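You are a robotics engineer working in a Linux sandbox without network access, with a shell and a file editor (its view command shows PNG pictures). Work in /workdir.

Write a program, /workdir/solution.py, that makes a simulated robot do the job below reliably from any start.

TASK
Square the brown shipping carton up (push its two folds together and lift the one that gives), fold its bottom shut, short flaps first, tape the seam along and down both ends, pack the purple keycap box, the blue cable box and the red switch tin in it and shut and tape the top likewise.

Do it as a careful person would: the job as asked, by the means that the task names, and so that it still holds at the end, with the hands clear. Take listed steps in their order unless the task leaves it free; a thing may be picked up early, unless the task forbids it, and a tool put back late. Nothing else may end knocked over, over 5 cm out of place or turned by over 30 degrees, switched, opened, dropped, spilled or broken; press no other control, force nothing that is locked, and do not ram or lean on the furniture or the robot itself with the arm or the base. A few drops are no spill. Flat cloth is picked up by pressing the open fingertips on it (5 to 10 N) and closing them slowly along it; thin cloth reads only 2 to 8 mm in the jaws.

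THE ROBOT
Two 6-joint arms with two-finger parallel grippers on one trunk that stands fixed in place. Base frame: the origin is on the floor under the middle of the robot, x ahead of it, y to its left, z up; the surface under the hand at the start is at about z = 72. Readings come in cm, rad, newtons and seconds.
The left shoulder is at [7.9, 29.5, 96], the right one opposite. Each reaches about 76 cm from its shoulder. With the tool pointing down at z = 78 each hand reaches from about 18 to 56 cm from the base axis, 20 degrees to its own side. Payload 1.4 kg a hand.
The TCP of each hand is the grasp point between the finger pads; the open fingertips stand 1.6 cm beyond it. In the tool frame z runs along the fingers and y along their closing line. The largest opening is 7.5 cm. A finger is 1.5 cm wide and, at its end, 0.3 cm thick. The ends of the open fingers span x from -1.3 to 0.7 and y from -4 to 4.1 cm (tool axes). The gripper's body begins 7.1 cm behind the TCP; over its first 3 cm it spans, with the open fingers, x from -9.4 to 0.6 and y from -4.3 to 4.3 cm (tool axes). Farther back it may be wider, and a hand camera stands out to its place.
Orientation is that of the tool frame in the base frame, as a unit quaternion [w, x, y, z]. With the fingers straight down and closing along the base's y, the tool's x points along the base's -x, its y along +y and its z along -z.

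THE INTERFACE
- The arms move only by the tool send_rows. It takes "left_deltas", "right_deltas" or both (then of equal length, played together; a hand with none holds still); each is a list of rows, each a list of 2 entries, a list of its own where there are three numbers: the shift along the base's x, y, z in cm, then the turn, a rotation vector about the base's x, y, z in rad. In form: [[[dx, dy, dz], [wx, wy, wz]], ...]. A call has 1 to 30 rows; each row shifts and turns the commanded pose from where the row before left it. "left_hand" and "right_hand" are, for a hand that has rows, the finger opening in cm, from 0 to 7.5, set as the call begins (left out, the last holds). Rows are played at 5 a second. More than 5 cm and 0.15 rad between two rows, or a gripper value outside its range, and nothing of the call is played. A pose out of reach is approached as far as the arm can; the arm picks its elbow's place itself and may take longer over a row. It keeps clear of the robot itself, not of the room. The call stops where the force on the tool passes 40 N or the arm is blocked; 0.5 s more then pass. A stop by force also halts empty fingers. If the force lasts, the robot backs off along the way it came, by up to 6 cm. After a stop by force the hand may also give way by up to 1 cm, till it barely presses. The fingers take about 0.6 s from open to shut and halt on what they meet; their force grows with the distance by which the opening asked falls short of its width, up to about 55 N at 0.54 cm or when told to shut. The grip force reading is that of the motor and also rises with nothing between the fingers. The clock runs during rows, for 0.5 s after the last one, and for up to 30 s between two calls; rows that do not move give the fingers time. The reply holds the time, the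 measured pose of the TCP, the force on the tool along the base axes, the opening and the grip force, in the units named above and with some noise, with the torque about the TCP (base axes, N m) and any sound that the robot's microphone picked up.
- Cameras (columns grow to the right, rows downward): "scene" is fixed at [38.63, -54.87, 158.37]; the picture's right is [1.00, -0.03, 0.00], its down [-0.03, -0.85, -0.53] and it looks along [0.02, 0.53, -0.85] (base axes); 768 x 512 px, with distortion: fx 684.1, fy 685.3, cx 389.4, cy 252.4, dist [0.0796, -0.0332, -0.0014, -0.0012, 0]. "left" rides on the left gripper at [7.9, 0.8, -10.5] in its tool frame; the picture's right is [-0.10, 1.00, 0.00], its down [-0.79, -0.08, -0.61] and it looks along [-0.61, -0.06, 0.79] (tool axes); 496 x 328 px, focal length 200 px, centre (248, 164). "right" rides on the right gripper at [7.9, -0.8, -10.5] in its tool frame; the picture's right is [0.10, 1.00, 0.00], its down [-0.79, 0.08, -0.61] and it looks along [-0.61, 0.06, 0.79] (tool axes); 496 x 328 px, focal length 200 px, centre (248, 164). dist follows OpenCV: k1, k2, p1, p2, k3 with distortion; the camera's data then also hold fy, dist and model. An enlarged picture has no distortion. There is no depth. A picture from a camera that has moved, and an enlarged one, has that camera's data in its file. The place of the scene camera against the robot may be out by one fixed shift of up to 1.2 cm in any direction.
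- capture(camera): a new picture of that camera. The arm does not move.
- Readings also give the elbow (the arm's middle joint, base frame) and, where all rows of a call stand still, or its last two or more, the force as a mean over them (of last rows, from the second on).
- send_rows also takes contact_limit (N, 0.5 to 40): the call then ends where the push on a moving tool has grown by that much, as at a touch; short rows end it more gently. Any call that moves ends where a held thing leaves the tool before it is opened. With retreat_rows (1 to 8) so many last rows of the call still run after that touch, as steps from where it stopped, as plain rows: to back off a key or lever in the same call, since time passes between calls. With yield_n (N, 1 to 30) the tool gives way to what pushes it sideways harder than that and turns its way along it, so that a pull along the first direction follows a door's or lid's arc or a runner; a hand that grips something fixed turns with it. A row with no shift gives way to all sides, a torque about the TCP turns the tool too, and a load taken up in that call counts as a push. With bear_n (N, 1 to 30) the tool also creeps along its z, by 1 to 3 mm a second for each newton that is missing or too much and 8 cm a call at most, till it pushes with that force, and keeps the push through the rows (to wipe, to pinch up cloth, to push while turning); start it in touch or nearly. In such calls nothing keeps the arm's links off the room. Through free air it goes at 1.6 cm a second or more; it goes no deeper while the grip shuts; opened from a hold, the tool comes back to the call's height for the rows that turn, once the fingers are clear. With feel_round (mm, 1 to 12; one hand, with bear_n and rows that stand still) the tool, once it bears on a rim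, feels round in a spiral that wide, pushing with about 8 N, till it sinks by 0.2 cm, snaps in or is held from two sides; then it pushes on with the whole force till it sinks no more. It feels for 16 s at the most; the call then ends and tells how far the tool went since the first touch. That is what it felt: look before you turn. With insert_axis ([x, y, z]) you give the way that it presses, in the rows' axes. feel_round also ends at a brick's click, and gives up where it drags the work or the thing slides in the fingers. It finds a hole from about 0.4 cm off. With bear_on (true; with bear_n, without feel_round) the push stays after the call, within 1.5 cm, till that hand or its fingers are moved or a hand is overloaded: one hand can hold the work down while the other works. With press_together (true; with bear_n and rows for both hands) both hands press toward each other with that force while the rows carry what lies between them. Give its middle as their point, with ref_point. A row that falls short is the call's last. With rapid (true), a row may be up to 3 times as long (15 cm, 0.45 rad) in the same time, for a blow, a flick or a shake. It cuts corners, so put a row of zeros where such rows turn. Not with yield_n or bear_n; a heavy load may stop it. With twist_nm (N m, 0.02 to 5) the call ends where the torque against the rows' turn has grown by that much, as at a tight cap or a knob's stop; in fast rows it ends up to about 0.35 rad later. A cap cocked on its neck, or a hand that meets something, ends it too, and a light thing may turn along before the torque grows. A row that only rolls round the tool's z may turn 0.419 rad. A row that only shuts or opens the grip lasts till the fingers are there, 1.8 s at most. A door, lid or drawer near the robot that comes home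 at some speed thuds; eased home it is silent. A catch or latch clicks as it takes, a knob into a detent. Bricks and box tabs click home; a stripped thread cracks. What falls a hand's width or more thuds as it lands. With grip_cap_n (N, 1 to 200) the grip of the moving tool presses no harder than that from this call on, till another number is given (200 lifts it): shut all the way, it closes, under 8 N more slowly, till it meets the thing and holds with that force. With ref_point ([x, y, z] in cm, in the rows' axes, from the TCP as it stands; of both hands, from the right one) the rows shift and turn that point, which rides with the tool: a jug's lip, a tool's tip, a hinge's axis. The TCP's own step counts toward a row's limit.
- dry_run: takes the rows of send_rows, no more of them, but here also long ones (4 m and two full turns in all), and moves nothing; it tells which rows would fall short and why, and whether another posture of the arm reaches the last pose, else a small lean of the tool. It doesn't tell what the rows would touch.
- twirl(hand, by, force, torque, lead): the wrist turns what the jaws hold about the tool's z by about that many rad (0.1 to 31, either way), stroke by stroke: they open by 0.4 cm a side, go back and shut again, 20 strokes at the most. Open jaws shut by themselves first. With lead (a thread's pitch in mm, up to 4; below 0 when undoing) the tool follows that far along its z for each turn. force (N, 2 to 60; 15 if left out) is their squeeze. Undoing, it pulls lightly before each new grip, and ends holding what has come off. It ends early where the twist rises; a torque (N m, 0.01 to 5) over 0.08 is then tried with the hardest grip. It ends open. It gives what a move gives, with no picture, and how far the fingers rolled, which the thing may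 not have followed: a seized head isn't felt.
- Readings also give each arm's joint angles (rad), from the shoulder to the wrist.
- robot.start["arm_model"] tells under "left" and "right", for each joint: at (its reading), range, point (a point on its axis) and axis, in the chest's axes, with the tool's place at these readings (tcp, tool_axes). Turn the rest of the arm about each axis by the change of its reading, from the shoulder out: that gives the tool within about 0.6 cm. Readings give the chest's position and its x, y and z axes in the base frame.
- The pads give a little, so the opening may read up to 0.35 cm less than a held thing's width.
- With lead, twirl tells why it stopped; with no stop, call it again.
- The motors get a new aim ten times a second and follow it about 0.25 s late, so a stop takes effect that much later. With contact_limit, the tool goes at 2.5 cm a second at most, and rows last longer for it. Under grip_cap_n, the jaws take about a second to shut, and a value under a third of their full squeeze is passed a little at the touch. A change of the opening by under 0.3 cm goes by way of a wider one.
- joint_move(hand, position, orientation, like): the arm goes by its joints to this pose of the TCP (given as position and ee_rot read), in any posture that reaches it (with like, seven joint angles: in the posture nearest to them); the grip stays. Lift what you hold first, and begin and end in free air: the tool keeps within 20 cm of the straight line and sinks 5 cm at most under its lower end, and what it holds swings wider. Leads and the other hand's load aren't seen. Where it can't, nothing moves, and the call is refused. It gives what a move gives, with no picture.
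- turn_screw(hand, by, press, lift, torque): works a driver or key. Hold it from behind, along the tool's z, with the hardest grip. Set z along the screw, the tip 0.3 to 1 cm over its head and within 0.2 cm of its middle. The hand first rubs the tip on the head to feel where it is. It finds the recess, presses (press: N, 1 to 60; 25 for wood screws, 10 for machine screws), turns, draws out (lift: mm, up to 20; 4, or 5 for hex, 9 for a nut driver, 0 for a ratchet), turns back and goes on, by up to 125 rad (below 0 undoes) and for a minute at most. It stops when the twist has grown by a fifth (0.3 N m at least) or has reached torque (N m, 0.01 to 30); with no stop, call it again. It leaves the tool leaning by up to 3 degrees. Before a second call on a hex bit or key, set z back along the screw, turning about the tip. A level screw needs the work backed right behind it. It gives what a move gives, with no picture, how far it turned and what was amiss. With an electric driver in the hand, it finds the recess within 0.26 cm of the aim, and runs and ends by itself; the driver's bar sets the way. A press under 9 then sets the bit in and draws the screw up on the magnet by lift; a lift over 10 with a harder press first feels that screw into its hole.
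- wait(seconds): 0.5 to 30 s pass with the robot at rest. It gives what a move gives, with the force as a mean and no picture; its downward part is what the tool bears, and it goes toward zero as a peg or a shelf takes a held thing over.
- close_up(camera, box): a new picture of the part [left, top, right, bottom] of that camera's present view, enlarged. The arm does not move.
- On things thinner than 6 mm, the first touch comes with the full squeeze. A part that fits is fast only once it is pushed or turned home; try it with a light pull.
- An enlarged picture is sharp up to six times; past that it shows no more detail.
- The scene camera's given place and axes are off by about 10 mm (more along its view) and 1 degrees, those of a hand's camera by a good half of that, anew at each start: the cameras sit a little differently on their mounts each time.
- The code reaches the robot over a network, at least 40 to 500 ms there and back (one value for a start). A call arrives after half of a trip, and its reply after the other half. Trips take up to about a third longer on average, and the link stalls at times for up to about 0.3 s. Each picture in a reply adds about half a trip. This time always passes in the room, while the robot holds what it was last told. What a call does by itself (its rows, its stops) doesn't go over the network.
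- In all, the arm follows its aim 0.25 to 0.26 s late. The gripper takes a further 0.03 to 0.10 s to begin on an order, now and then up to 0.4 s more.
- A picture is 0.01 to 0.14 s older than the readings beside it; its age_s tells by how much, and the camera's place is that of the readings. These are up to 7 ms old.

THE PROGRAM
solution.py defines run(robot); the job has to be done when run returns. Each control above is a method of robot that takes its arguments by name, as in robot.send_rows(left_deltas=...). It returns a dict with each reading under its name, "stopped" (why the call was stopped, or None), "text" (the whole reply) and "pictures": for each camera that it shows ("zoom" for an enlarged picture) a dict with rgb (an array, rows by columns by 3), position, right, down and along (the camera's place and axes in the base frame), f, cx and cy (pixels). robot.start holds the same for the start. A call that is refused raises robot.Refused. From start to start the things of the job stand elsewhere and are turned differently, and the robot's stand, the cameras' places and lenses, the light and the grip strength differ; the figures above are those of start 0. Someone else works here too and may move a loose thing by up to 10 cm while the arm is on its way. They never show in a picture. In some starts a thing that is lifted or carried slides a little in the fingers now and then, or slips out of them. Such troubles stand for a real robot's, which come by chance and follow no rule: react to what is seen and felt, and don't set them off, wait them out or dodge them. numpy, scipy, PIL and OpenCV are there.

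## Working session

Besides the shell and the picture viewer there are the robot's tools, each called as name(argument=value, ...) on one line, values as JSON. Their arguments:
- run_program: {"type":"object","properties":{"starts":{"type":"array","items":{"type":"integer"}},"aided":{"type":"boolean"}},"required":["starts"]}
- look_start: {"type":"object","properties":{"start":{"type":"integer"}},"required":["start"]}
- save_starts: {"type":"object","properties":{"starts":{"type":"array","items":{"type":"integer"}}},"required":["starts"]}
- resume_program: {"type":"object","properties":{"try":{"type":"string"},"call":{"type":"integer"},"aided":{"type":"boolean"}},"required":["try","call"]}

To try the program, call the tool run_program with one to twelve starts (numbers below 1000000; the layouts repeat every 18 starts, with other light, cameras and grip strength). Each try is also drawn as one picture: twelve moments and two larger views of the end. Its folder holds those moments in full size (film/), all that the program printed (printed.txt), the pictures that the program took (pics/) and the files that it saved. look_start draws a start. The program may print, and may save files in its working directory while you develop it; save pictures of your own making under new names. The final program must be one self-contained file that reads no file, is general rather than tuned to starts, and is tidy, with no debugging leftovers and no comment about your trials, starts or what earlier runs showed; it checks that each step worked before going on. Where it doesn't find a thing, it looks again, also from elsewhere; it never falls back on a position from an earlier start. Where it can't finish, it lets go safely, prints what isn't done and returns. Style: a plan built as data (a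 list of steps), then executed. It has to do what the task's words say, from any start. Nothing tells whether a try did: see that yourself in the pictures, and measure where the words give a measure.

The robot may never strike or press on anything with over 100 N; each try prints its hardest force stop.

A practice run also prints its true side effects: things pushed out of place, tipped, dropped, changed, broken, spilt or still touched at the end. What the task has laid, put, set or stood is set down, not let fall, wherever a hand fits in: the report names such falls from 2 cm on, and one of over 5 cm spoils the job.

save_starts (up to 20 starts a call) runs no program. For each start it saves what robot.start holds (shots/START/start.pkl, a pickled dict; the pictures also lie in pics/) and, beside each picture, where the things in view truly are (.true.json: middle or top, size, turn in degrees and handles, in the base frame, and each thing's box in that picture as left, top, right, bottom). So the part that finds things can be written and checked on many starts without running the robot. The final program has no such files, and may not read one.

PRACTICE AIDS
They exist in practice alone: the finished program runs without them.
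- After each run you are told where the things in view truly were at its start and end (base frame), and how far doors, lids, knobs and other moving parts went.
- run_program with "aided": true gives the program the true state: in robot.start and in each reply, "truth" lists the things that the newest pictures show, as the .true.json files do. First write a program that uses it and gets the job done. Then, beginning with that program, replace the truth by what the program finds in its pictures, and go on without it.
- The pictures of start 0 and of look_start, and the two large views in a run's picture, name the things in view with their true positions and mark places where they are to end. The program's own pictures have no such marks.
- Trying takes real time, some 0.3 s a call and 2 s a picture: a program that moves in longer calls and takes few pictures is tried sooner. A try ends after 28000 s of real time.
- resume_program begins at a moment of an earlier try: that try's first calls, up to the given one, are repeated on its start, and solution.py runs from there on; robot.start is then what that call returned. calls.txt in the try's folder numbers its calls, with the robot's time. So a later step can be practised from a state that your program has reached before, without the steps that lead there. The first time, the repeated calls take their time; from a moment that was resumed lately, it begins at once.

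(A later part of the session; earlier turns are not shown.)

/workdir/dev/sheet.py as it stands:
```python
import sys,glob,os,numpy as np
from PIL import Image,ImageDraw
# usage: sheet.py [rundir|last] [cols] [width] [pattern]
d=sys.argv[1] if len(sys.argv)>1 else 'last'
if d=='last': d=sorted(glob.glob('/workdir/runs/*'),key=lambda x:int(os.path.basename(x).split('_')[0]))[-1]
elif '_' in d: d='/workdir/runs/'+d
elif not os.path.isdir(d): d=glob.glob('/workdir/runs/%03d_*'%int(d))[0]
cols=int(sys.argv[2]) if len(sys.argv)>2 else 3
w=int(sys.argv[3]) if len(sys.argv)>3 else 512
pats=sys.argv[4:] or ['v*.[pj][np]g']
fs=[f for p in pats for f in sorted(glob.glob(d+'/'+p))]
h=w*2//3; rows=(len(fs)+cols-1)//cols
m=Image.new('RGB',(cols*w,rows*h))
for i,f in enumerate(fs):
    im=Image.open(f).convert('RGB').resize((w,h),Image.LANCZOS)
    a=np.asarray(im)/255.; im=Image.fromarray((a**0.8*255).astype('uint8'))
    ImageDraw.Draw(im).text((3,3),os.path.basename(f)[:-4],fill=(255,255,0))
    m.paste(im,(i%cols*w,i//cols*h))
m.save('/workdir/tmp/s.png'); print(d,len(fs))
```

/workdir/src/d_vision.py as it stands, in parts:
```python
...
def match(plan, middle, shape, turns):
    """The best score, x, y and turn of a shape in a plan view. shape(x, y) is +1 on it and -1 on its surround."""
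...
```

```bash
cd /workdir/runs; awk '/STEP 12/,/TROUBLE/' 066_start61/log.txt | cut -c1-200 | head -24; echo; awk '/STEP 12/,/SAVED 12/' 066_start57/log.txt | grep -v ' see ' | cut -c1-170 | head -90; cd ..; python3 dev/sheet.py 066_start61 3 500 'v*fail319*'
```

```text
#277 STEP 12 tape the bottom
#279 see [47.3 -9.7 85.2] 1 w91 [87. 36. 87. 39.] 0.91 311 T [47.2 -9.8 85.3] 2 t90 w91 b 87 36 87 39 t 0 1 0 1
#284 see [ 47.1 -10.1  85.2] 1 w92 [87. 36. 87. 40.] 0.84 171 T [47.2 -9.8 85.3] 2 t90 w91 b 87 36 87 39 t 0 1 0 1
#293 see [ 45.8 -16.   85.3] 44 w89 [87. 37. 87. 37.] 0.88 198 T [ 46.  -15.7  85.3] 45 t90 w90 b 85 36 85 37 t 0 0 0 1
#307 see [ 45.8 -15.7  85.3] 45 w90 [84. 37. 86. 37.] 0.84 295 T [ 46.  -15.7  85.3] 45 t90 w90 b 85 36 85 37 t 0? 0 0 1
#311 4 [0.4 6.6 4.6] [ 0.5 -1.3 -3.4] T [ 45.3 -16.4  85.7] 45 t87 w90 b 87 36 87 56 t 0? 0 0 3
#312 2 [ 1.2  7.2 -0.1] [-2.  -0.2 -5.4] T [ 44.7 -16.5  85.3] 48 t89 w90 b 90 37 90 90 t 0? 0 0 13
#313 0.8 [ 1.   7.2 -0.3] [ -0.8  -1.2 -10.4] T [ 44.8 -16.3  85.2] 50 t89 w90 b 90 37 90 90 t 0? 0 0 14
#314 0.3 [ 2.2  7.1 -0.3] [  0.9  -3.9 -13.9] T [ 44.5 -16.6  85.3] 50 t90 w90 b 87 46 87 48 t 0? -3 0 3
#317 -14.0 -6.3 15 [ -0.  -13.7  -6.9] [-0. -0.  1.]
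#318 -11.8 -6.3 15 [  0.1 -11.9  -6.9] [-1.  6.  0.]
  [319] stopped in row 3 (left hand): the held thing left the tool; the commanded pose is now the measured one
Could not tape the bottom: stopped in row 3 (left hand): the held thing left the tool; the commanded pose is now the measured one
#319 TROUBLE #319 stopped in row 3 (left hand): the held thing left the tool; the commanded pose is now the  [('seal', 1791), ('tape', 1743), ('roll', 1734)] T [ 42.1 -16.9  85.3] 42 t90 w91 b 87 41 9

#273 STEP 12 tape the bottom
#291 spot tape [ 42.9 -55.9  45.1   0.    0.    0. ] 0.89 93 [40.9, -59.8, 75.8] 45.0
#304 4 [0.2 6.7 3.6] [-0.1  0.  -2.3] T [ 45.7 -16.9  85.3] 45 t90 w90 b 87 48 87 51 t 0? 3 0 0
#305 2 [0.2 6.9 1.3] [ 0.8 -0.5 -9.5] T [ 45.7 -16.9  85.3] 45 t90 w90 b 88 63 88 75 t 0? 2 0 1
#306 0.8 [0.3 6.9 0.2] [  1.   -0.9 -12.9] T [ 45.6 -16.9  85.3] 45 t90 w90 b 90 76 90 90 t 0? 2 0 1
#307 0.3 [0.1 6.8 0. ] [  1.4  -1.2 -11.1] T [ 45.8 -16.8  85.3] 45 t90 w90 b 90 85 90 90 t 0? 3 0 0
#310 -14.0 -6.3 15 [ -0.  -13.9  -6.6] [ 1.  0. -1.]
#311 -11.8 -6.3 15 [ -0.2 -11.7  -6.6] [ 2.  6. -1.]
#312 -11.7 -4.3 15 [ -0.1 -11.6  -4.9] [ 0.  6. -0.]
#313 -11.7 -2.3 15 [ -0.1 -11.5  -3. ] [0. 6. 0.] rip
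#314 -11.7 -0.4 15 [ -0.  -11.5  -0.8] [ 0.  6. -0.] rip
#315 -11.7 0.4 15 [  0.  -11.7   0.3] [ 1.  4. -1.]
#316 -12.3 1.3 15 [  0.  -12.2   1.5] [ 0.  0. -1.]
#317 -12.0 3.4 15 [  0.2 -12.1   3.7] [-0.  0. -1.]
#318 -9.8 3.2 15 [ 0.1 -9.7  3. ] [ 1.  0. -1.]
#319 -10.1 1.4 15 [-0.  -9.9  1.7] [ 1. -0. -7.] rip
#320 -7.8 1.7 15 [-0.2 -7.6  1.6] [ 1.  1. -8.]
#321 -5.1 1.6 15 [-0.3 -4.6  1.6] [ 2.  1. -8.]
#322 -2.3 1.6 15 [-0.3 -1.6  1.5] [ 2.  1. -7.]
  [323] heard: snap, rip
#323 0.5 1.5 15 [0.2 0.9 1.4] [ 2.  1. -8.] snap rip
#323 T [ 45.8 -16.9  85.3] 45 t90 w90 b 90 90 90 90 t 0? 2 0 0
#331  l [47.8 -9.1 90.3] err [-0.1  0.5 -0.8] [1. 2. 1.] felt [  0.5  -0.4 -10.6] gap 0.0
#334 3.0 1.4 0 [0.4 2.8 1.4] [ 1. -0. -7.] rip
#335 5.0 1.4 -25 [0.1 5.2 1.4] [ 1. -0. -6.] rip
#336 7.0 1.4 -52 [-0.   7.   1.1] [-0.  0. -5.] rip
#337 8.8 1.1 -52 [-0.1  8.2  1.1] [-2.  2. -4.] rip
#338 9.6 1.1 -52 [-0.1  9.   1.1] [-2.  3. -4.]
#339 10.4 1.1 -52 [-0.1  9.7  1.1] [-2.  3. -4.] rip
#340 11.2 1.1 -52 [ 0.1 11.   1. ] [-0.  0. -6.]
#341 12.0 1.0 -52 [-0.3 12.9 -1.3] [-0.  0. -0.] rip
#342 13.6 -1.0 -52 [ 0.1 13.9 -1.5] [ 2. -1.  1.]
#343 13.2 -1.8 -52 [ 0.2 13.4 -1.7] [ 5. -3. -2.]
#344 11.6 -1.8 -52 [-0.3 11.7 -1.7] [ 7. -8. -3.] rip
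#345 11.7 -3.4 -52 [-0.2 11.8 -3.6] [ 5. -8. -4.]
#346 11.7 -5.0 -52 [-0.1 11.7 -5.4] [ 5. -8. -4.] rip
#347 11.7 -6.4 -52 [ 0.  11.7 -6.7] [ 4. -7. -3.]
#348 13.7 -6.0 -52 [ 0.5 13.5 -6.1] [-2.  2.  1.]
#348 T [ 46.  -16.9  85.3] 46 t90 w90 b 90 90 90 90 t 0 2 0 0
#351 15.0 0.0 -45 [ 0.2 14.9 -0.1] [ 0. -0. -1.]
  [352] heard: snap
#352 14.0 7.0 -20 [ 0.4 14.   7.1] [-1.  1.  1.] snap
#368 taped left [4.7 7.9 7.8 8.2 7.9 4.6 4.2 4.4]
#371 taped right [ 0.4  0.2  0.  -0.1  2.   4.2  4.4  4.4]
Could not tape the bottom: the strip does not cover the seam and both ends
#371 TROUBLE #371 the strip does not cover the seam and both ends [('seal', 1796)] T? [ 46.1 -16.9  85.3] 45 t90 w90? b 90? 90? 90? 90? t 0? 2? 0? 0?
#384 spot tape [ 42.2 -56.2  45.5   0.    0.    0. ] 0.88 90 [40.2, -60.2, 75.8] 45.0
#397 4 [-0.   7.7  2.9] [ 0.3 -0.  -0.5] T [ 46.1 -16.9  85.3] 45 t90 w90 b 90 90 90 90 t 0? 2 0 0
#398 2 [-0.3  8.6  0. ] [ 2.  -1.7 -8.3] T [ 46.  -17.1  85.3] 46 t90 w90 b 90 90 90 90 t 0? 0 0 1
#399 0.8 [-0.6  8.7 -0.2] [  2.6  -2.4 -12.9] T [ 45.9 -17.2  85.3] 46 t90 w90 b 89 90 89 90 t 0? 0 0 3
#400 0.3 [-1.4  8.6 -0.4] [  4.2  -2.8 -12.7] T [ 46.4 -16.7  85.3] 46 t90 w90 b 89 90 89 90 t 0? 4 0 -2
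#403 -14.0 -6.3 15 [  0.1 -14.   -6.7] [ 0.  0. -1.]
#404 -11.8 -6.3 15 [ -0.4 -11.9  -6.7] [ 2.  6. -2.]
#405 -11.9 -4.3 15 [ -0.2 -11.9  -5.3] [-1.  6.  0.]
#406 -11.9 -2.3 15 [ -0.1 -11.8  -3.4] [-1.  6.  1.]
#407 -11.9 -0.4 15 [  0.  -11.8  -0.8] [-0.  6. -0.] rip
#408 -11.9 0.4 15 [  0.1 -11.1   1.2] [ 1.  4. -2.] rip
#409 -12.5 2.2 15 [  0.3 -12.4   2.5] [-0.  0. -1.]
#410 -12.2 3.4 15 [  0.  -12.    3.3] [-1. -0. -0.]
#411 -10.0 3.2 15 [ 0.1 -9.9  3. ] [-0. -0.  0.]
#412 -10.3 1.4 15 [ -0.2 -10.1   1.6] [ 1. -0. -6.]
#413 -8.0 1.6 15 [-0.2 -8.   1.5] [ 1.  1. -8.]
#414 -5.2 1.5 15 [-0.1 -5.1  1.4] [ 1.  1. -8.]
#415 -2.3 1.4 15 [-0.1 -2.4  1.3] [ 2.  1. -9.]
  [416] heard: snap
#416 0.5 1.3 15 [-0.2  0.8  1.3] [ 2.  1. -8.] snap
#416 T [ 46.8 -16.9  85.3] 46 t90 w90 b 90 90 90 90 t 0? 3 0 -2
#424  l [48.7 -9.3 90.3] err [ 0.1  0.1 -1. ] [1. 1. 1.] felt [  0.   -0.1 -10.6] gap 0.0
#427 3.0 1.3 0 [0.1 2.8 1.3] [ 2.  0. -8.] rip
#428 5.0 1.3 -25 [0.1 5.  1.2] [-1.  0. -4.] rip
#429 7.0 1.2 -52 [0.  6.8 0.9] [-1.  1. -4.] rip
#430 8.8 0.9 -52 [-0.3  8.1  1. ] [-1.  2. -4.] rip
#431 9.6 1.0 -52 [-0.4  8.7  1. ] [-1.  2. -4.]
#432 10.4 1.0 -52 [-0.3  9.4  1. ] [-1.  2. -5.]
#433 11.2 1.0 -52 [-0.2 10.2  0.9] [-1.  2. -5.]
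#434 12.0 0.9 -52 [-0.4 12.5 -1.6] [ 1. -0. -1.] rip
#435 13.6 -1.3 -52 [ 0.7 13.9 -1.8] [ 1. -0.  2.]
#436 13.2 -1.9 -52 [ 0.2 13.2 -2. ] [ 2. -1. -0.]
#437 11.6 -1.9 -52 [-0.3 11.4 -1.9] [ 6. -8. -3.] rip
#438 11.4 -3.5 -52 [ 0.2 11.4 -3.9] [ 4. -7. -3.]
#439 11.4 -5.1 -52 [ 0.1 11.4 -5.4] [ 3. -6. -3.] rip
#440 11.4 -6.5 -52 [ 0.2 11.4 -7. ] [ 1. -5. -2.]
#441 13.4 -6.1 -52 [ 0.3 13.3 -6.2] [-2.  2.  1.]
#441 T [ 46.9 -17.1  85.3] 46 t90 w90 b 90 90 90 90 t 0? 1 0 -1
#444 15.0 0.0 -45 [ 0.  14.7 -0.3] [-1.  1.  0.]
  [445] heard: snap
#445 14.0 7.0 -20 [ 0.3 13.9  6.7] [-3.  1.  3.] snap
#461 taped left [2.9 8.  8.2 8.1 8.  4.3 3.7 3.5]
#464 taped right [ 0.8  0.1  0.1 -0.1  1.2  3.9  4.2  4.4]
Could not tape the bottom: the strip does not cover the seam and both ends
/workdir/runs/066_start61 3
```

```bash
cd /workdir; python3 dev/sheet.py 066_start61 3 500 'v*fail319*' 'v*c307*' ; cp tmp/s.png tmp/s61.png; ls runs/066_start57/v*{mid,held,tape,end}*; python3 dev/sheet.py 066_start57 3 500 'v0[0-9][0-9]_mid*' 'v*_tape*'
```

```text
/workdir/runs/066_start61 5
runs/066_start57/v009_tape.jpg
runs/066_start57/v010_tape.jpg
runs/066_start57/v011_tape.jpg
runs/066_start57/v012_tape.jpg
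runs/066_start57/v069_tape.jpg
runs/066_start57/v070_tape.jpg
runs/066_start57/v073_mid.jpg
runs/066_start57/v074_mid.jpg
runs/066_start57/v075_mid.jpg
runs/066_start57/v076_held.jpg
runs/066_start57/v077_held.jpg
runs/066_start57/v078_end.jpg
runs/066_start57/v079_end.jpg
runs/066_start57/v081_tape.jpg
runs/066_start57/v082_tape.jpg
runs/066_start57/v091_tape.jpg
runs/066_start57/v092_tape.jpg
runs/066_start57/v095_mid.jpg
runs/066_start57/v096_mid.jpg
runs/066_start57/v097_mid.jpg
runs/066_start57/v098_held.jpg
runs/066_start57/v099_held.jpg
runs/066_start57/v100_end.jpg
runs/066_start57/v101_end.jpg
runs/066_start57/v103_tape.jpg
runs/066_start57/v104_tape.jpg
runs/066_start57/v113_tape.jpg
runs/066_start57/v114_tape.jpg
runs/066_start57/v117_mid.jpg
runs/066_start57/v118_mid.jpg
runs/066_start57/v119_mid.jpg
runs/066_start57/v120_held.jpg
runs/066_start57/v121_held.jpg
runs/066_start57/v122_end.jpg
runs/066_start57/v123_end.jpg
runs/066_start57/v125_tape.jpg
runs/066_start57/v126_tape.jpg
runs/066_start57/v199_mid.jpg
runs/066_start57/v200_mid.jpg
runs/066_start57/v201_mid.jpg
runs/066_start57/v202_held.jpg
runs/066_start57/v203_held.jpg
runs/066_start57/v204_end.jpg
runs/066_start57/v205_end.jpg
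runs/066_start57/v207_tape.jpg
runs/066_start57/v208_tape.jpg
runs/066_start57/v209_tape.jpg
runs/066_start57/v210_tape.jpg
/workdir/runs/066_start57 26
```

View /workdir/tmp/s61.png

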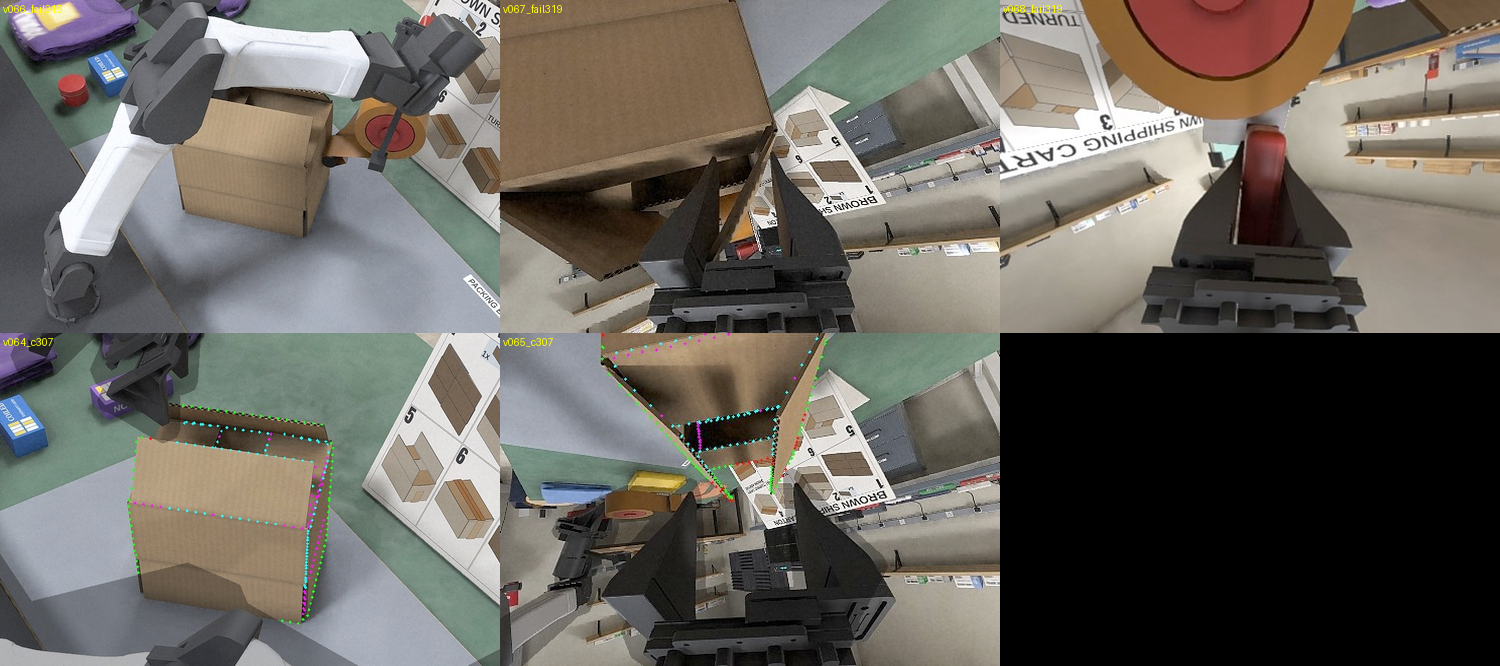

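View /workdir/tmp/s.png

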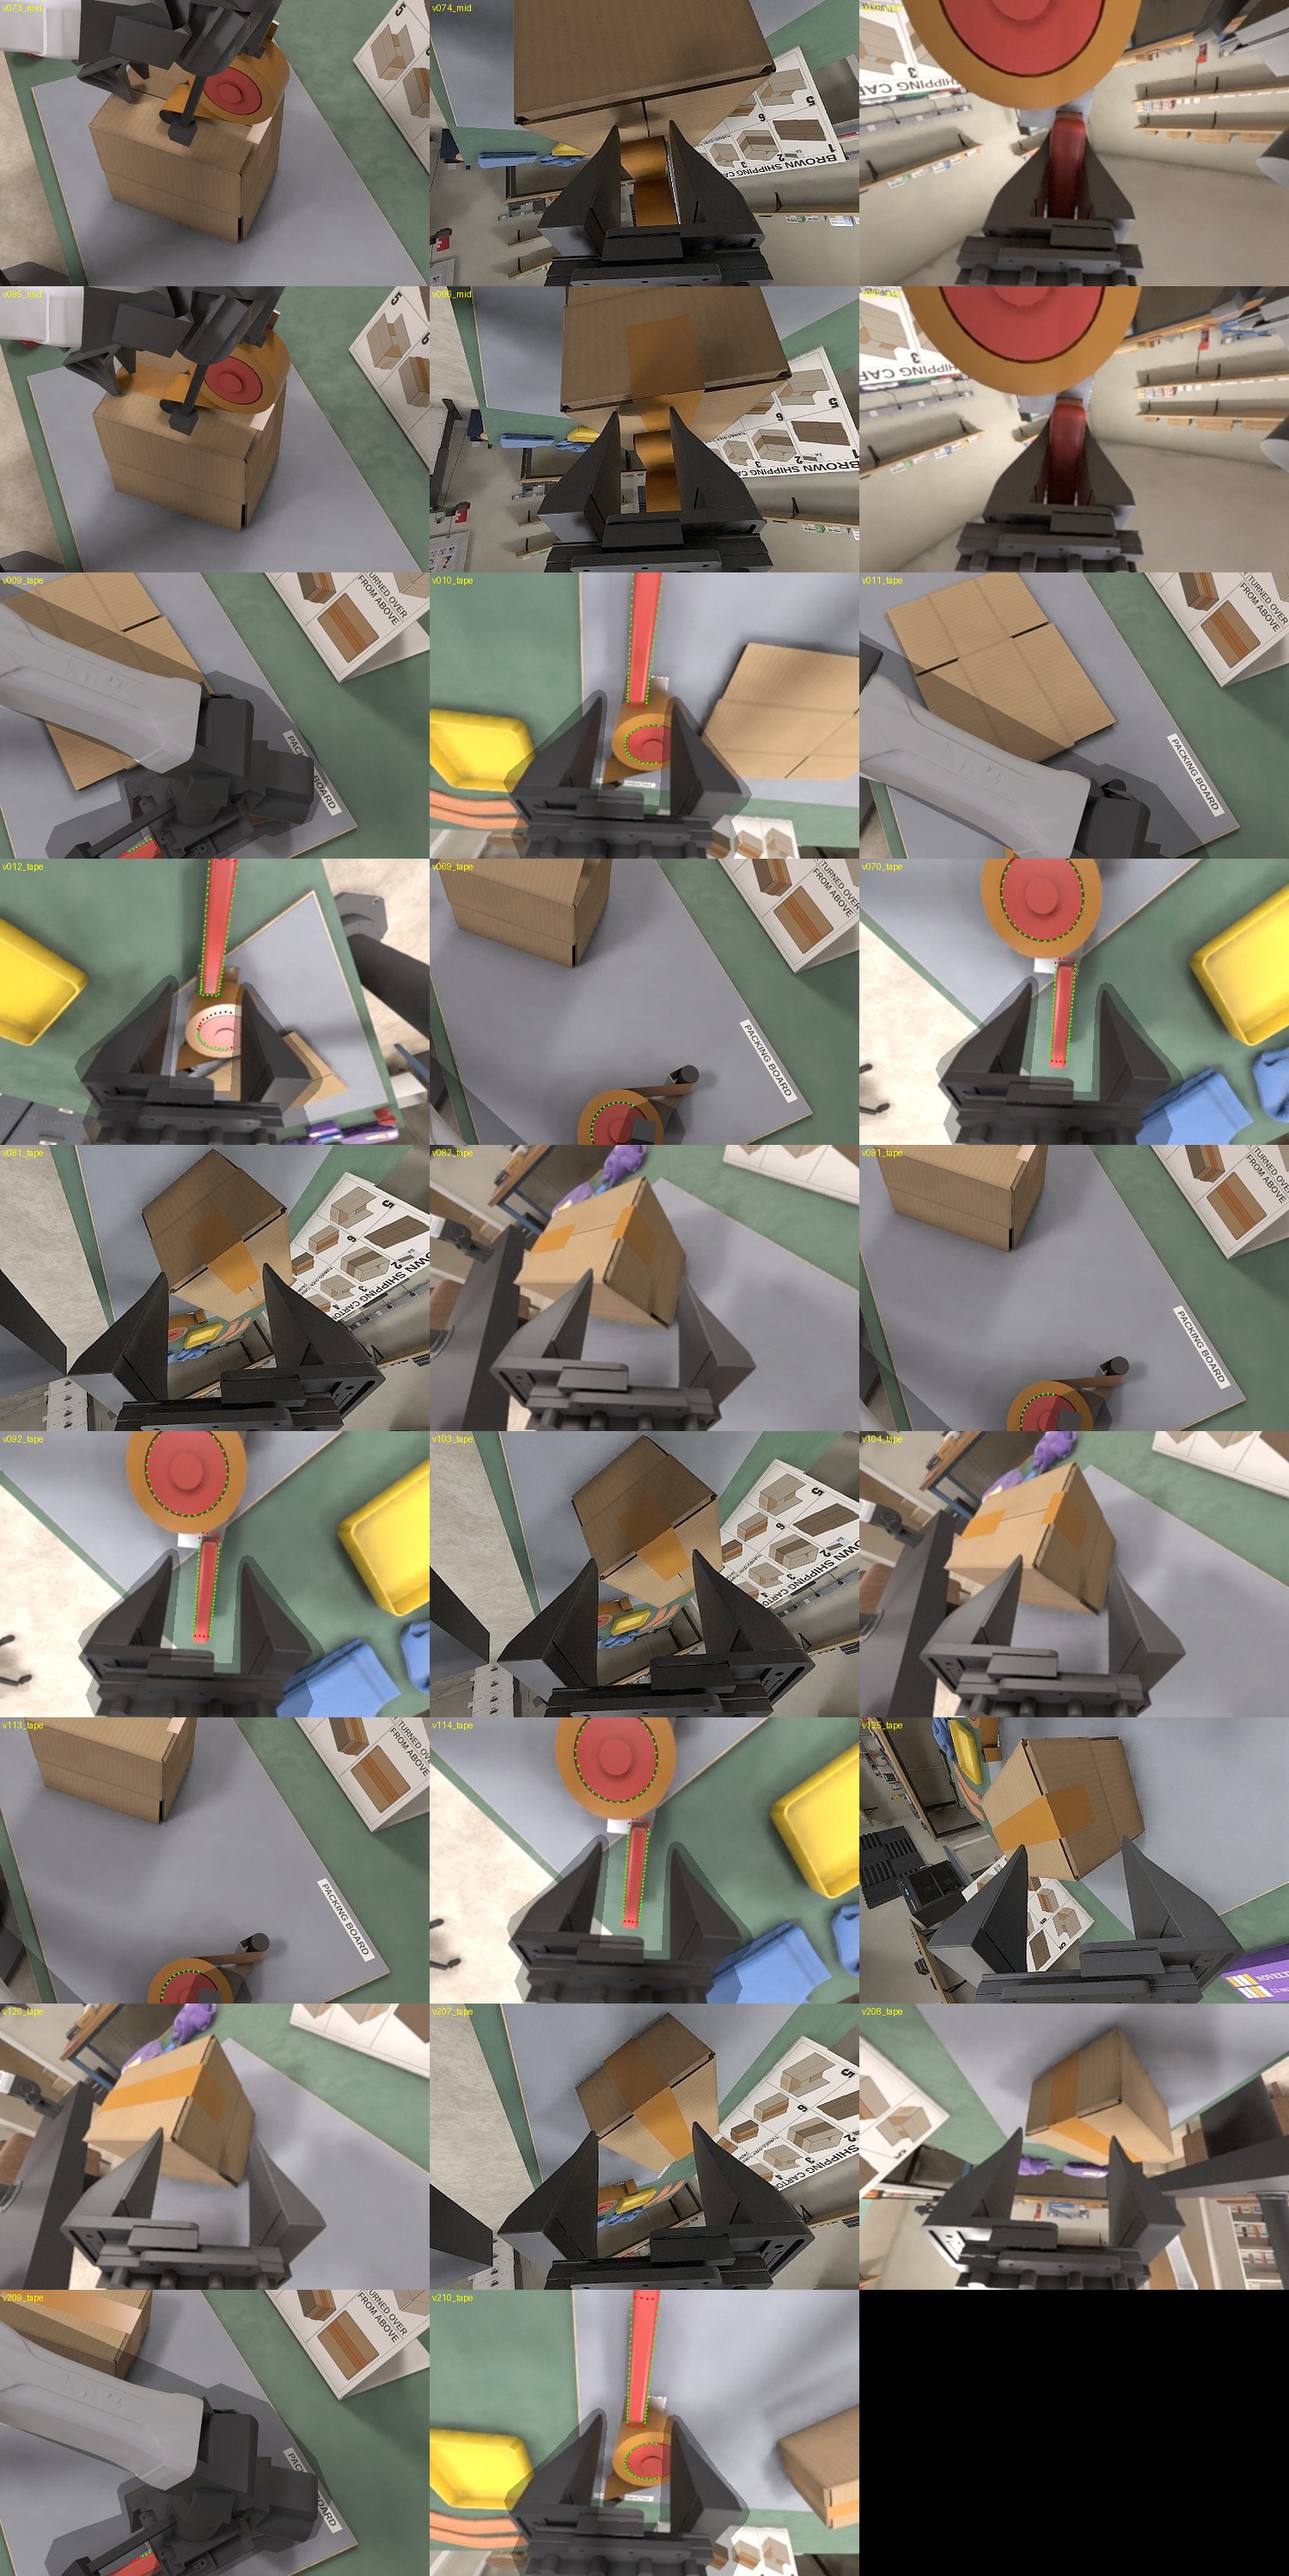

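```bash
cd /workdir/runs; cat > /tmp/b.py <<'E'
import re,glob,sys
for f in sorted(glob.glob(sys.argv[1]+'*/log.txt')):
    L=open(f).read().split('\n')
    for i,l in enumerate(L):
        if re.match(r'#\d+ -14.0 -6.3',l):
            out=[]
            for m in L[i+1:i+22]:
                g=re.match(r'#\d+ (\S+) (\S+) 15 \[(.*?)\] \[(.*?)\](.*)',m)
                if g:
                    a=[float(x) for x in g.group(3).split()]
                    out.append('%.1f,%.1f%s'%(a[1],a[2],''.join(w[0].upper() for w in g.group(5).split())))
            print(f[9:11],' '.join(out[2:]))
E
python3 /tmp/b.py 066; for s in 38 45 48 49 50 52 53 57 61 62 64; do echo -n "$s: "; grep -E '^#[0-9]+ 78 T' 066_start$s/log.txt | sed -E 's/.* b //' | tr '\n' '|'; echo; done; echo; for s in 38 45 48 49 50 52 53 57 61 62 64; do echo -n "$s: "; grep -B1 -E '^#[0-9]+ 4 \[' 066_start$s/log.txt | grep -v '^--' | sed -E 's/.* b //' | tr '\n' '|'; echo; done
```

```text
38 -12.2,-2.3R -12.2,-0.3R -11.6,1.2 -12.6,2.6 -12.3,3.2 -10.2,3.0 -10.5,1.3R -8.2,1.2R -5.5,1.2R -2.6,1.2R 0.2,1.2R
38 -12.1,-2.7SR -12.1,-0.7R -12.3,0.0 -12.3,1.4 -12.1,3.1 -9.8,2.9 -9.9,2.9 -10.3,1.1R -8.0,1.1R -5.2,1.1R -2.2,1.1R 0.6,1.1R
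45 -11.2,-2.9R -11.2,-1.1R -11.3,0.2 -11.7,1.4 -11.3,3.4 -8.9,3.0 -9.2,3.1 -9.3,1.6R -7.7,1.6R -5.1,1.6R -2.3,1.6R 0.4,1.6R
45 -11.2,-2.9SR -11.2,-1.0R -11.4,-0.3 -11.8,0.6 -11.4,2.7 -8.9,2.6 -9.3,2.7 -9.8,1.4R -7.8,1.4R -5.3,1.4R -2.7,1.4R 0.1,1.4R
48 -12.4,-2.6 -12.5,-0.8R -11.9,0.6R -12.8,1.9 -12.5,3.5 -10.1,3.1 -10.5,1.1 -8.2,1.0R -5.1,0.9R -1.8,0.9R 0.6,0.9R
48 -12.5,-3.2SR -12.5,-1.3R -12.6,-0.5 -11.9,0.7R -12.9,1.8 -12.8,3.0 -10.2,2.6 -10.4,1.1 -7.9,0.9R -5.3,0.9R -2.4,0.9R 0.4,0.9R
49 -12.1,-3.2R -12.2,-0.9R -12.4,0.2 -12.6,1.4 -12.0,2.3 -9.9,2.4 -10.0,1.5R -8.3,1.4R -5.2,1.4R -2.5,1.4R 0.3,1.4R
49 -12.0,-3.2SR -12.0,-1.3R -12.2,-0.7 -11.5,0.9R -12.3,2.1 -11.9,2.1 -9.4,2.1 -10.1,2.8 -10.1,1.1 -7.8,1.0R -5.1,1.0R -2.3,1.0R 0.4,1.0R
50 -11.9,-3.1R -12.0,-1.0R -12.2,-0.4 -11.5,0.9R -12.2,2.1 -11.8,3.5 -9.4,2.7 -10.0,3.4 -10.1,1.3 -7.7,1.2R -5.0,1.1R -2.4,1.1R 0.5,1.1R
50 -11.8,-3.0 -11.8,-1.0R -12.0,-0.3 -12.3,0.6 -11.7,2.4 -9.1,2.5 -10.1,2.7 -10.3,1.1R -7.5,1.1R -4.9,1.1R -2.1,1.1R 0.7,1.1R
52 -12.6,-2.5R -12.7,-0.5R -12.1,0.7 -13.0,2.1 -12.9,3.9 -10.6,2.9 -10.8,1.4R -8.7,1.3R -5.2,1.3R -2.3,1.3R 0.7,1.2R
52 -12.5,-4.1RSR -12.5,-2.4R -12.7,-1.7R -12.7,-1.1 -12.7,-0.7 -12.7,-0.2 -13.4,-0.3 -12.7,1.4 -10.1,1.9 -10.5,1.7 -10.7,0.9R -8.3,0.8R -5.4,0.8R -2.5,0.8R 0.3,0.8R
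53 -11.9,-3.2R -11.9,-1.1R -12.1,-0.2 -12.6,0.9 -12.3,3.4 -9.8,2.6R -10.0,1.5 -8.2,1.4R -5.4,1.4R -2.7,1.4R 0.1,1.5R
53 -12.0,-3.2SR -12.0,-1.3R -12.1,-0.6 -12.1,-0.1 -12.6,0.3 -12.4,2.5 -9.5,2.5 -9.9,2.5 -10.6,1.3R -8.3,1.3R -5.6,1.3R -2.8,1.3R 0.1,1.3R
57 -11.5,-3.0R -11.5,-0.8R -11.7,0.3 -12.2,1.5 -12.1,3.7 -9.7,3.0 -9.9,1.7R -7.6,1.6 -4.6,1.6 -1.6,1.5 0.9,1.4SR
57 -11.8,-3.4 -11.8,-0.8R -11.1,1.2R -12.4,2.5 -12.0,3.3 -9.9,3.0 -10.1,1.6 -8.0,1.5 -5.1,1.4 -2.4,1.3 0.8,1.3S
57 -11.8,-2.7R -11.8,-0.8R -11.2,1.2R -12.3,2.1 -12.0,3.6 -9.9,3.0 -10.1,1.6 -7.9,1.5R -5.2,1.4R -2.5,1.3R 0.4,1.3R
57 -11.7,-3.2RSR -11.7,-1.4 -11.8,-0.5R -11.9,-0.1 -12.3,0.7 -12.2,2.8 -9.6,2.7 -10.2,1.6R -7.8,1.7R -4.6,1.7R -2.0,1.6R 0.6,1.5R
61 -12.3,-7.1 -12.2,-5.3 -12.2,-3.1R -12.2,-1.0R
61 -12.2,-3.1R -12.2,-1.0R -11.8,0.7 -12.4,2.0 -12.1,3.6 -9.6,3.0 -10.5,2.9 -10.7,0.9R -7.5,0.8R -4.9,0.8R -2.1,0.8R 0.7,0.7R
61 -12.0,-3.2SR -12.0,-1.3R -12.2,-0.7 -11.4,0.6 -12.3,1.6 -11.8,2.6 -9.1,2.5 -10.6,3.0 -10.2,3.1 -10.3,0.6R -7.3,0.6R -4.9,0.6R -2.1,0.6R 0.8,0.6R
62 -11.8,-3.1R -11.8,-1.3 -12.0,-0.2R -12.3,1.0 -12.1,3.8 -9.5,2.8 -9.7,2.7 -10.1,1.5R -8.3,1.5R -5.3,1.5R -2.6,1.5R -0.1,1.5R
62 -11.5,-2.6SR -11.4,-0.7R -11.6,-0.2 -12.3,0.6 -11.9,2.6 -9.2,2.6 -9.5,2.6 -10.0,1.4R -7.9,1.4R -5.1,1.4R -2.5,1.4R 0.1,1.4R
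64 -11.9,-3.0R -12.0,-1.3R -12.1,-0.6 -12.1,0.5 -12.0,1.2R -12.0,3.2 -9.6,2.7 -9.8,2.5 -10.3,1.4 -7.8,1.4R -5.0,1.4R -2.2,1.4R 0.5,1.5R
64 -11.9,-3.5RSR -12.0,-1.6R -12.1,-0.9R -12.1,-0.4 -12.1,0.2 -12.5,0.7 -12.2,2.4 -9.2,2.5 -10.1,2.6 -10.4,1.5R -7.6,1.5R -5.0,1.5R -2.3,1.5R 0.5,1.6R
38: 89 76 88 -1 t 0 1 0 0|88 37 88 69 t 0 -1 0 1|89 89 89 89 t 88 -1 88 76|89 89 89 89 t 88 72 88 43|
45: 89 77 88 -1 t 0 1 0 0|88 42 88 71 t 0? -1 0 0|89 89 89 89 t 88 -1 88 76|89? 89 89 89 t 88 73 88 43|
48: 89 77 88 -1 t 0? 1 0 0|88 37 88 69 t 0? -2 0 1|89 89 89 89 t 88 -1 88 76|89 89 89 89 t 88 71 88 43|
49: 89 76 88 0 t 0 1 0 0|88 36 88 71 t 0 -1 0 1|89 89 89 89 t 88 -1 88 76|89 89 89 89 t 88 74 88 42|
50: 89 77 88 -1 t 0? 1 0 -1|88 42 88 70 t 0? -2 0 1|89? 89 89 89 t 88 -1 88 75|89 89 89 89 t 88 72 88 42|
52: 89 78 88 -1 t 0 1 0 0|88 39 88 71 t 0? -1 0 0|89? 89 89 89 t 88 -1 88 77|89? 89 89 89 t 88 73 88 43|
53: 89 76 88 0 t 0 1 0 0|88 38 88 72 t 0? -1 0 0|89 89 89 89 t 88 -1 88 76|89 89 89 89 t 88 73 88 43|
57: 89 77 88 -1 t 0? 1 0 0|88 42 88 71 t 0? -1 0 1|89 89 89 89 t 88 -1 88 76|89 89 89 89 t 88 74 88 42|
61: 89 76 88 -1 t 0 1 0 -1|88 36 88 68 t 0 -2 0 1|89 89 89 89 t 88 -1 88 75|89 89 89 89 t 88 71 88 42|
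62: 89 75 88 -1 t 0 1 0 -1|88 34 88 70 t 0 -2 0 1|89 89 89 89 t 88 -1 88 75|89 89 89 89 t 88 71 88 42|
64: 89 76 88 -1 t 0? 1 0 -1|88 40 88 71 t 0? -1 0 0|89 89 89 89 t 88 -1 88 76|89 89 89 89 t 88 72 88 41|

38: 85 37 86 39 t 0? 0 0 1|86 46 87 49 t 0? 3 0 1|89? 89 89 89 t 86 41 86 43|89 89 89 89 t 86 49 86 46|
45: 86 42 86 40 t 0? 1? 0 1|86 45 86 46 t 0? 2 0 1|89? 89 89 89 t 86 42 86 43|89? 89 89 89 t 87 50 87 47|
48: 85 37 85 38 t 0? 0 0 0|86 48 86 48 t 0? 2 0 0|89? 89 89 89 t 86 41 86 43|89? 89 89 89 t 86 49 86 47|
49: 85 36 86 40 t 0? 1? 0 1|87 51 87 51 t 0? 1 0 0|89? 89 89 89 t 86 42 86 42|89? 89 89 89 t 87 51 87 50|
50: 86 42 86 40 t 0? 0? 0 1|86 47 86 47 t 0? 1 0 0|89? 89 89 89 t 86 41 86 42|89? 89 89 89 t 86 48 86 46|
52: 85 39 85 39 t 0? 0? 0 1|86 46 86 48 t 0? 2 0 0|89? 89 89 89 t 86 42 86 43|89 89 89 89 t 87 50 87 47|
53: 85 38 86 40 t 0? 1? 0 1|86 46 86 49 t 0? 2 0 1|89? 89 89 89 t 86 42 86 43|89? 89 89 89 t 86 48 86 47|
57: 86 42 86 40 t 0? 0 0 0|87 48 87 51 t 0? 3 0 0|90 90 90 90 t 0? 2 0 0|90 90 90 90 t 0? 2 0 0|89 90 89 90 t 0? 1 0 0|89 90 89 90 t 0? 1 0 0|89? 89 89 89 t 86 42 86 42|89 89 89 89 t 86 49 86 47|
61: 85 36 85 37 t 0? 0 0 1|87 36 87 56 t 0? 0 0 3|86 34 87 47 t 0? 0 0 1|87 47 87 57 t 0? 0 0 1|89 89 89 89 t 86 40 86 42|89 89 89 89 t 87 51 86 44|
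62: 85 35 86 39 t 0? 0 0 1?|86 40 86 45 t 0? 1 0 1|89? 89 89 89 t 86 40 86 42|89 89 89 89 t 86 46 86 44|
64: 86 40 86 40 t 0? 1 0 1|87 51 87 47 t 0? 1 0 1|89? 89 89 89 t 86 41 86 41|89? 89 89 89 t 86 50 87 47|
```

```bash
cd /workdir/runs; for s in 61 62 45; do awk '/STEP 10/,/SAVED 11/' 066_start$s/log.txt | cut -c1-170 | grep -v STEP; done; awk '/STEP 20/,/SAVED 21/' 066_start61/log.txt | cut -c1-170| grep -v STEP; cat ../src/c_things.py | sed -n '1,95p'
```

```text
#242 see [44.7 -9.3 85.2] 3 w92 [76. -2. 79. -2.] 0.82 390 T [44.5 -9.1 85.3] 4 t90 w92 b 77 -1 79 -1 t 0 0 0 2
#246 pinch 0.25 T [45.3 -8.9 85.5] 4 t92 w92 b 76 0 79 -1 t 0 1 0 1
#250 held T [45.4 -8.9 85.3] 4 t91 w92 b 96 0 96 -1 t 0 3 0 1
#251 45 T [45.5 -8.8 85.3] 4 t90 w91 b 97 41 95 -1 t 0 1 0 0
#255 78 T [45.9 -8.9 85.4] 3 t89 w92 b 89 76 88 -1 t 0 1 0 -1
#260 see [44.5 -9.7 85.1] 5 w93 [87. 49. 84. -2.] 0.12 71 T [48.9 -9.4 85.3] 4 t90 w92 b 88 39 83 -1 t 0 1 0 1
#262 see [49.  -9.5 85.2] 3 w92 [88. 38. 83. -1.] 0.92 300 T [48.9 -9.4 85.3] 4 t90 w92 b 88 39 83 -1 t 0 1 0 1
#262 SAVED 10 15s
#265 see [48.9 -9.5 85.2] 3 w92 [88. 39. 84. -2.] 0.93 320 T [48.9 -9.4 85.3] 4 t90 w92 b 88 39 83 -1 t 0 1 0 1
#269 pinch 0.25 T [49.5 -9.4 85.3] 3 t90 w91 b 88 39 83 -2 t 0 1 0 1
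#270 45 T [49.9 -9.9 85.8] 4 t92 w90 b 85 36 85 34 t 0 0 0 1
#272 78 T [48.  -9.8 86. ] 3 t94 w90 b 88 36 88 68 t 0 -2 0 1
#277 see [47.3 -9.7 85.2] 1 w91 [87. 36. 84. 39.] 0.92 315 T [47.2 -9.8 85.3] 2 t90 w91 b 87 36 87 39 t 0 1 0 1
#277 SAVED 11 15s
#241 see [ 44.6 -10.   85.2] 5 w92 [78. -2. 76. -2.] 0.85 397 T [ 44.5 -10.1  85.3] 7 t90 w92 b 79 -1 77 -1 t 0 0 0 1
#245 pinch 0.25 T [44.9 -9.9 85.4] 6 t91 w92 b 79 -1 77 -1 t 0 0 0 1
#249 held T [ 45.  -10.1  85.3] 6 t90 w92 b 97 -2 97 -1 t 0 2 0 1
#250 45 T [45.1 -9.8 85.3] 6 t90 w91 b 97 41 98 -1 t 0 1 0 0
#254 78 T [45.4 -9.9 85.3] 5 t89 w92 b 89 75 88 -1 t 0 1 0 -1
#259 see [ 47.4 -10.3  85.1] 5 w92 [89. 40. 82. -1.] 0.92 271 T [ 47.4 -10.6  85.3] 6 t90 w92 b 88 40 83 -1 t 0 1 0 1
#259 SAVED 10 14s
#262 see [ 47.4 -10.3  85.1] 5 w92 [89. 40. 83. -2.] 0.91 285 T [ 47.4 -10.6  85.3] 6 t90 w92 b 88 40 83 -1 t 0 1 0 1
#267 pinch 0.25 T [ 47.9 -10.6  85.3] 6 t90 w92 b 88 40 83 -1 t 0 1 0 1
#268 45 T [ 48.5 -10.9  86. ] 6 t94 w90 b 85 34 85 34 t 0 -1 0 1
#270 78 T [ 47.  -10.8  86. ] 5 t94 w90 b 88 34 88 70 t 0 -2 0 1
#275 see [ 46.2 -10.4  85.1] 4 w91 [87. 35. 88. 39.] 0.90 302 T [ 46.1 -10.8  85.3] 5 t90 w91 b 87 35 87 40 t 0 1 0 1
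#275 SAVED 11 15s
#257 see [ 44.2 -10.7  85.3] 8 w92 [75. -1. 84. -2.] 0.80 354 T [ 43.6 -10.8  85.3] 8 t90 w92 b 76 -1 83 -1 t 0 0 0 2
#262 pinch 0.24 T [ 44.  -10.7  85.3] 8 t90 w92 b 75 0 83 -1 t 0 0 0 1
#266 held T [ 44.  -10.8  85.3] 8 t90 w92 b 99 0 99 -1 t 0 1 0 1
#267 45 T [ 44.  -10.5  85.3] 8 t90 w91 b 101 44 100 -1 t 0 1 0 1
#271 78 T [ 43.9 -10.6  85.3] 8 t90 w91 b 89 77 88 -1 t 0 1 0 0
#276 see [ 45.1 -10.9  85.4] 7 w91 [86. 43. 86. -3.] 0.90 249 T [ 44.8 -11.   85.3] 7 t90 w91 b 87 42 84 -1 t 0? 1 0 0
#276 SAVED 10 15s
#279 see [ 45.1 -10.9  85.4] 7 w91 [86. 43. 85. -3.] 0.89 271 T [ 44.8 -11.   85.3] 7 t90 w91 b 87 42 84 -1 t 0? 1 0 0
#283 pinch 0.24 T [ 45.1 -10.9  85.3] 8 t90 w91 b 87 42 84 -3 t 0? 1 0 0
#284 45 T [ 45.5 -11.2  85.8] 8 t92 w90 b 86 42 86 37 t 0? 0 0 0
#286 78 T [ 44.6 -11.3  85.8] 7 t92 w90 b 88 42 88 71 t 0? -1 0 0
#291 see [ 44.4 -11.   85.4] 6 w89 [86. 42. 88. 41.] 0.88 225 T [ 44.  -11.1  85.3] 6 t90 w91 b 87 42 87 41 t 0? 0 0 0
#291 SAVED 11 15s
#608 see [44.4 -8.3 77.6] 1 w90 [75. -1. 76. -2.] 0.86 391 T [44.4 -8.3 77.9] 2 t90 w90 b 89 89? 89 89 t 76 -1 76 1
#613 pinch 0.25 T [44.6 -8.2 77.9] 1 t90 w90 b 89 89 89 89 t 76 -1 76 0
#617 held T [44.6 -8.3 77.9] 1 t90 w90 b 89 89 89 89 t 96 -1 96 0
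#618 45 T [44.6 -8.2 77.9] 2 t90 w90 b 89 89 89 89 t 97 -1 97 42
#622 78 T [44.5 -8.3 77.9] 1 t90 w90 b 89 89 89 89 t 88 -1 88 75
#627 see [44.6 -8.4 77.7] 0 w90 [86. 42. 85. -2.] 0.92 351 T [44.5 -8.6 77.9] 1 t90 w90 b 89 89 89 89 t 85 -1 86 42
#627 SAVED 20 32s
#630 see [44.6 -8.4 77.7] 0 w90 [86. 42. 84. -3.] 0.93 312 T [44.5 -8.6 77.9] 1 t90 w90 b 89 89 89 89 t 85 -1 86 42
#634 pinch 0.25 T [45.  -8.7 77.9] 1 t90 w90 b 89 89 89 89 t 85 -2 86 42
#635 45 T [45.3 -8.9 78. ] 1 t90 w90 b 89 89 89 89 t 86 39 86 42
#637 78 T [44.9 -8.7 78.1] 2 t89 w90 b 89 89 89 89 t 88 71 88 42
#642 see [44.5 -8.2 77.7] 0 w89 [86. 41. 84. 40.] 0.89 318 T [44.5 -8.4 78. ] 1 t90 w90 b 89 89 89 89 t 86 40 86 42
#642 SAVED 21 32s
# ---------------------------------------------------------------- the things' shapes

RIGHT_END, FAR_SIDE, LEFT_END, NEAR_SIDE = range(4)
ENDS, SIDES = [RIGHT_END, LEFT_END], [FAR_SIDE, NEAR_SIDE]
CARD, FLAP = .35, 7.6                               # thickness of the card, length of a flap


@dataclass
class Carton:
    """The carton. Its axes are across (away from the robot), along (to the left) and up.

    It is 'lying' on a long wall with its upper flaps toward the robot, 'standing' on its lower flaps,
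    or 'upright' on its taped bottom. Flaps are numbered as the walls are, and shut at 90 degrees.
    """
    x: float
    y: float
    turn: float
    stance: str = 'lying'
    corner: float = 178.
    flaps: np.ndarray = field(default_factory=lambda: np.zeros(4))
    lean: np.ndarray = field(default_factory=lambda: np.zeros(3))   # lift, and tilts about x and y

    @property
    def place(self):
        return vec(self.x, self.y, self.turn)

    @property
    def axes(self):
        return rz(self.turn)

    @property
    def centre(self):
        """The middle of the walls. While it lies, x and y are those of the wall on the board."""
        if self.stance == 'lying':
            return self.at(0, 7.5 * cos(self.corner), CARD + 7.5 * sin(self.corner))
        return self.at(0, 0, -4.8)

    def at(self, across, along, up):
        """A point, with its height from the upper rim, or from the board while the carton lies."""
        rim = {'lying': 0, 'standing': 9.6 + FLAP, 'upright': 9.85}[self.stance]
        return vec(self.x, self.y, BOARD + rim + self.lean[0]) + self.axes @ (across, along, up)

    def bent(self, flaps, angles):
        """The same carton with some flaps at other angles."""
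        new = self.flaps.copy()
        new[flaps] = angles
        return replace(self, flaps=new)

    def off(self, place):
        """How far it is from a place, a turn counting by what it moves the ends."""
        return norm(self.place[:2] - place[:2]) + abs(self.turn - place[2]) / 6

    def local(self, point):
        return (point - self.at(0, 0, 0)) @ self.axes

    def wall(self, i):
        """In the carton's axes: middle, axes (along, inward, up), half length and half height of a wall."""
        d, e = vec(sin(self.corner), cos(self.corner), 0) * 7.5, Y * 10.5
        a, b = [-d - e, d - e, d + e, e - d, -d - e][i:i + 2]
        t = unit(b - a)
        axes = np.column_stack([t, (-t[1], t[0], 0), Z])
        return ((a + b) / 2 - axes[:, 1] * CARD / 2, axes, *((10.5, 4.8) if i % 2 else (7.5, 4.4)))

    def hinge(self, i):
        """An upper flap's hinge: its middle, the axis that folds it in, and the inward direction."""
        middle, axes, _, height = self.wall(i)
        return self.centre + self.axes @ middle + Z * height, -self.axes @ axes[:, 0], self.axes @ axes[:, 1]

    def corners(self):
        signs = np.mgrid[-1:2:2, -1:2:2, -1:2:2].reshape(3, -1).T
        return np.vstack([centre + (signs * half) @ axes.T for centre, axes, half in self.boxes()])

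    def boxes(self):
        R = spin((*self.lean[1:], 0)) @ self.axes @ ry(-90 * (self.stance == 'lying'))
        centre, panels = self.centre, []
        for i in range(4):
            middle, axes, length, height = self.wall(i)
            panels.append((middle, axes, (length, CARD / 2, height)))
            for side, angle in (1, self.flaps[i]), (-1, 90 * (self.stance == 'upright')):
                bent = axes @ rx(-side * angle)
                panels.append((middle + side * (Z * height + bent[:, 2] * FLAP / 2), bent,
                               (length - (.1 if i % 2 else .3), CARD / 2, FLAP / 2)))
        return [(centre + R @ m, R @ axes, half) for m, axes, half in panels]


def disc(centre, radius, height):
    """An upright cylinder as six crossed boxes."""
    return [(centre, rz(a), (radius * .975, radius * .26, height / 2)) for a in range(0, 180, 30)]


@dataclass
class Item:
    """A thing to pack: its name, colour and size, where it goes along the carton, and where it was last seen."""
    name: str
    tone: str
```

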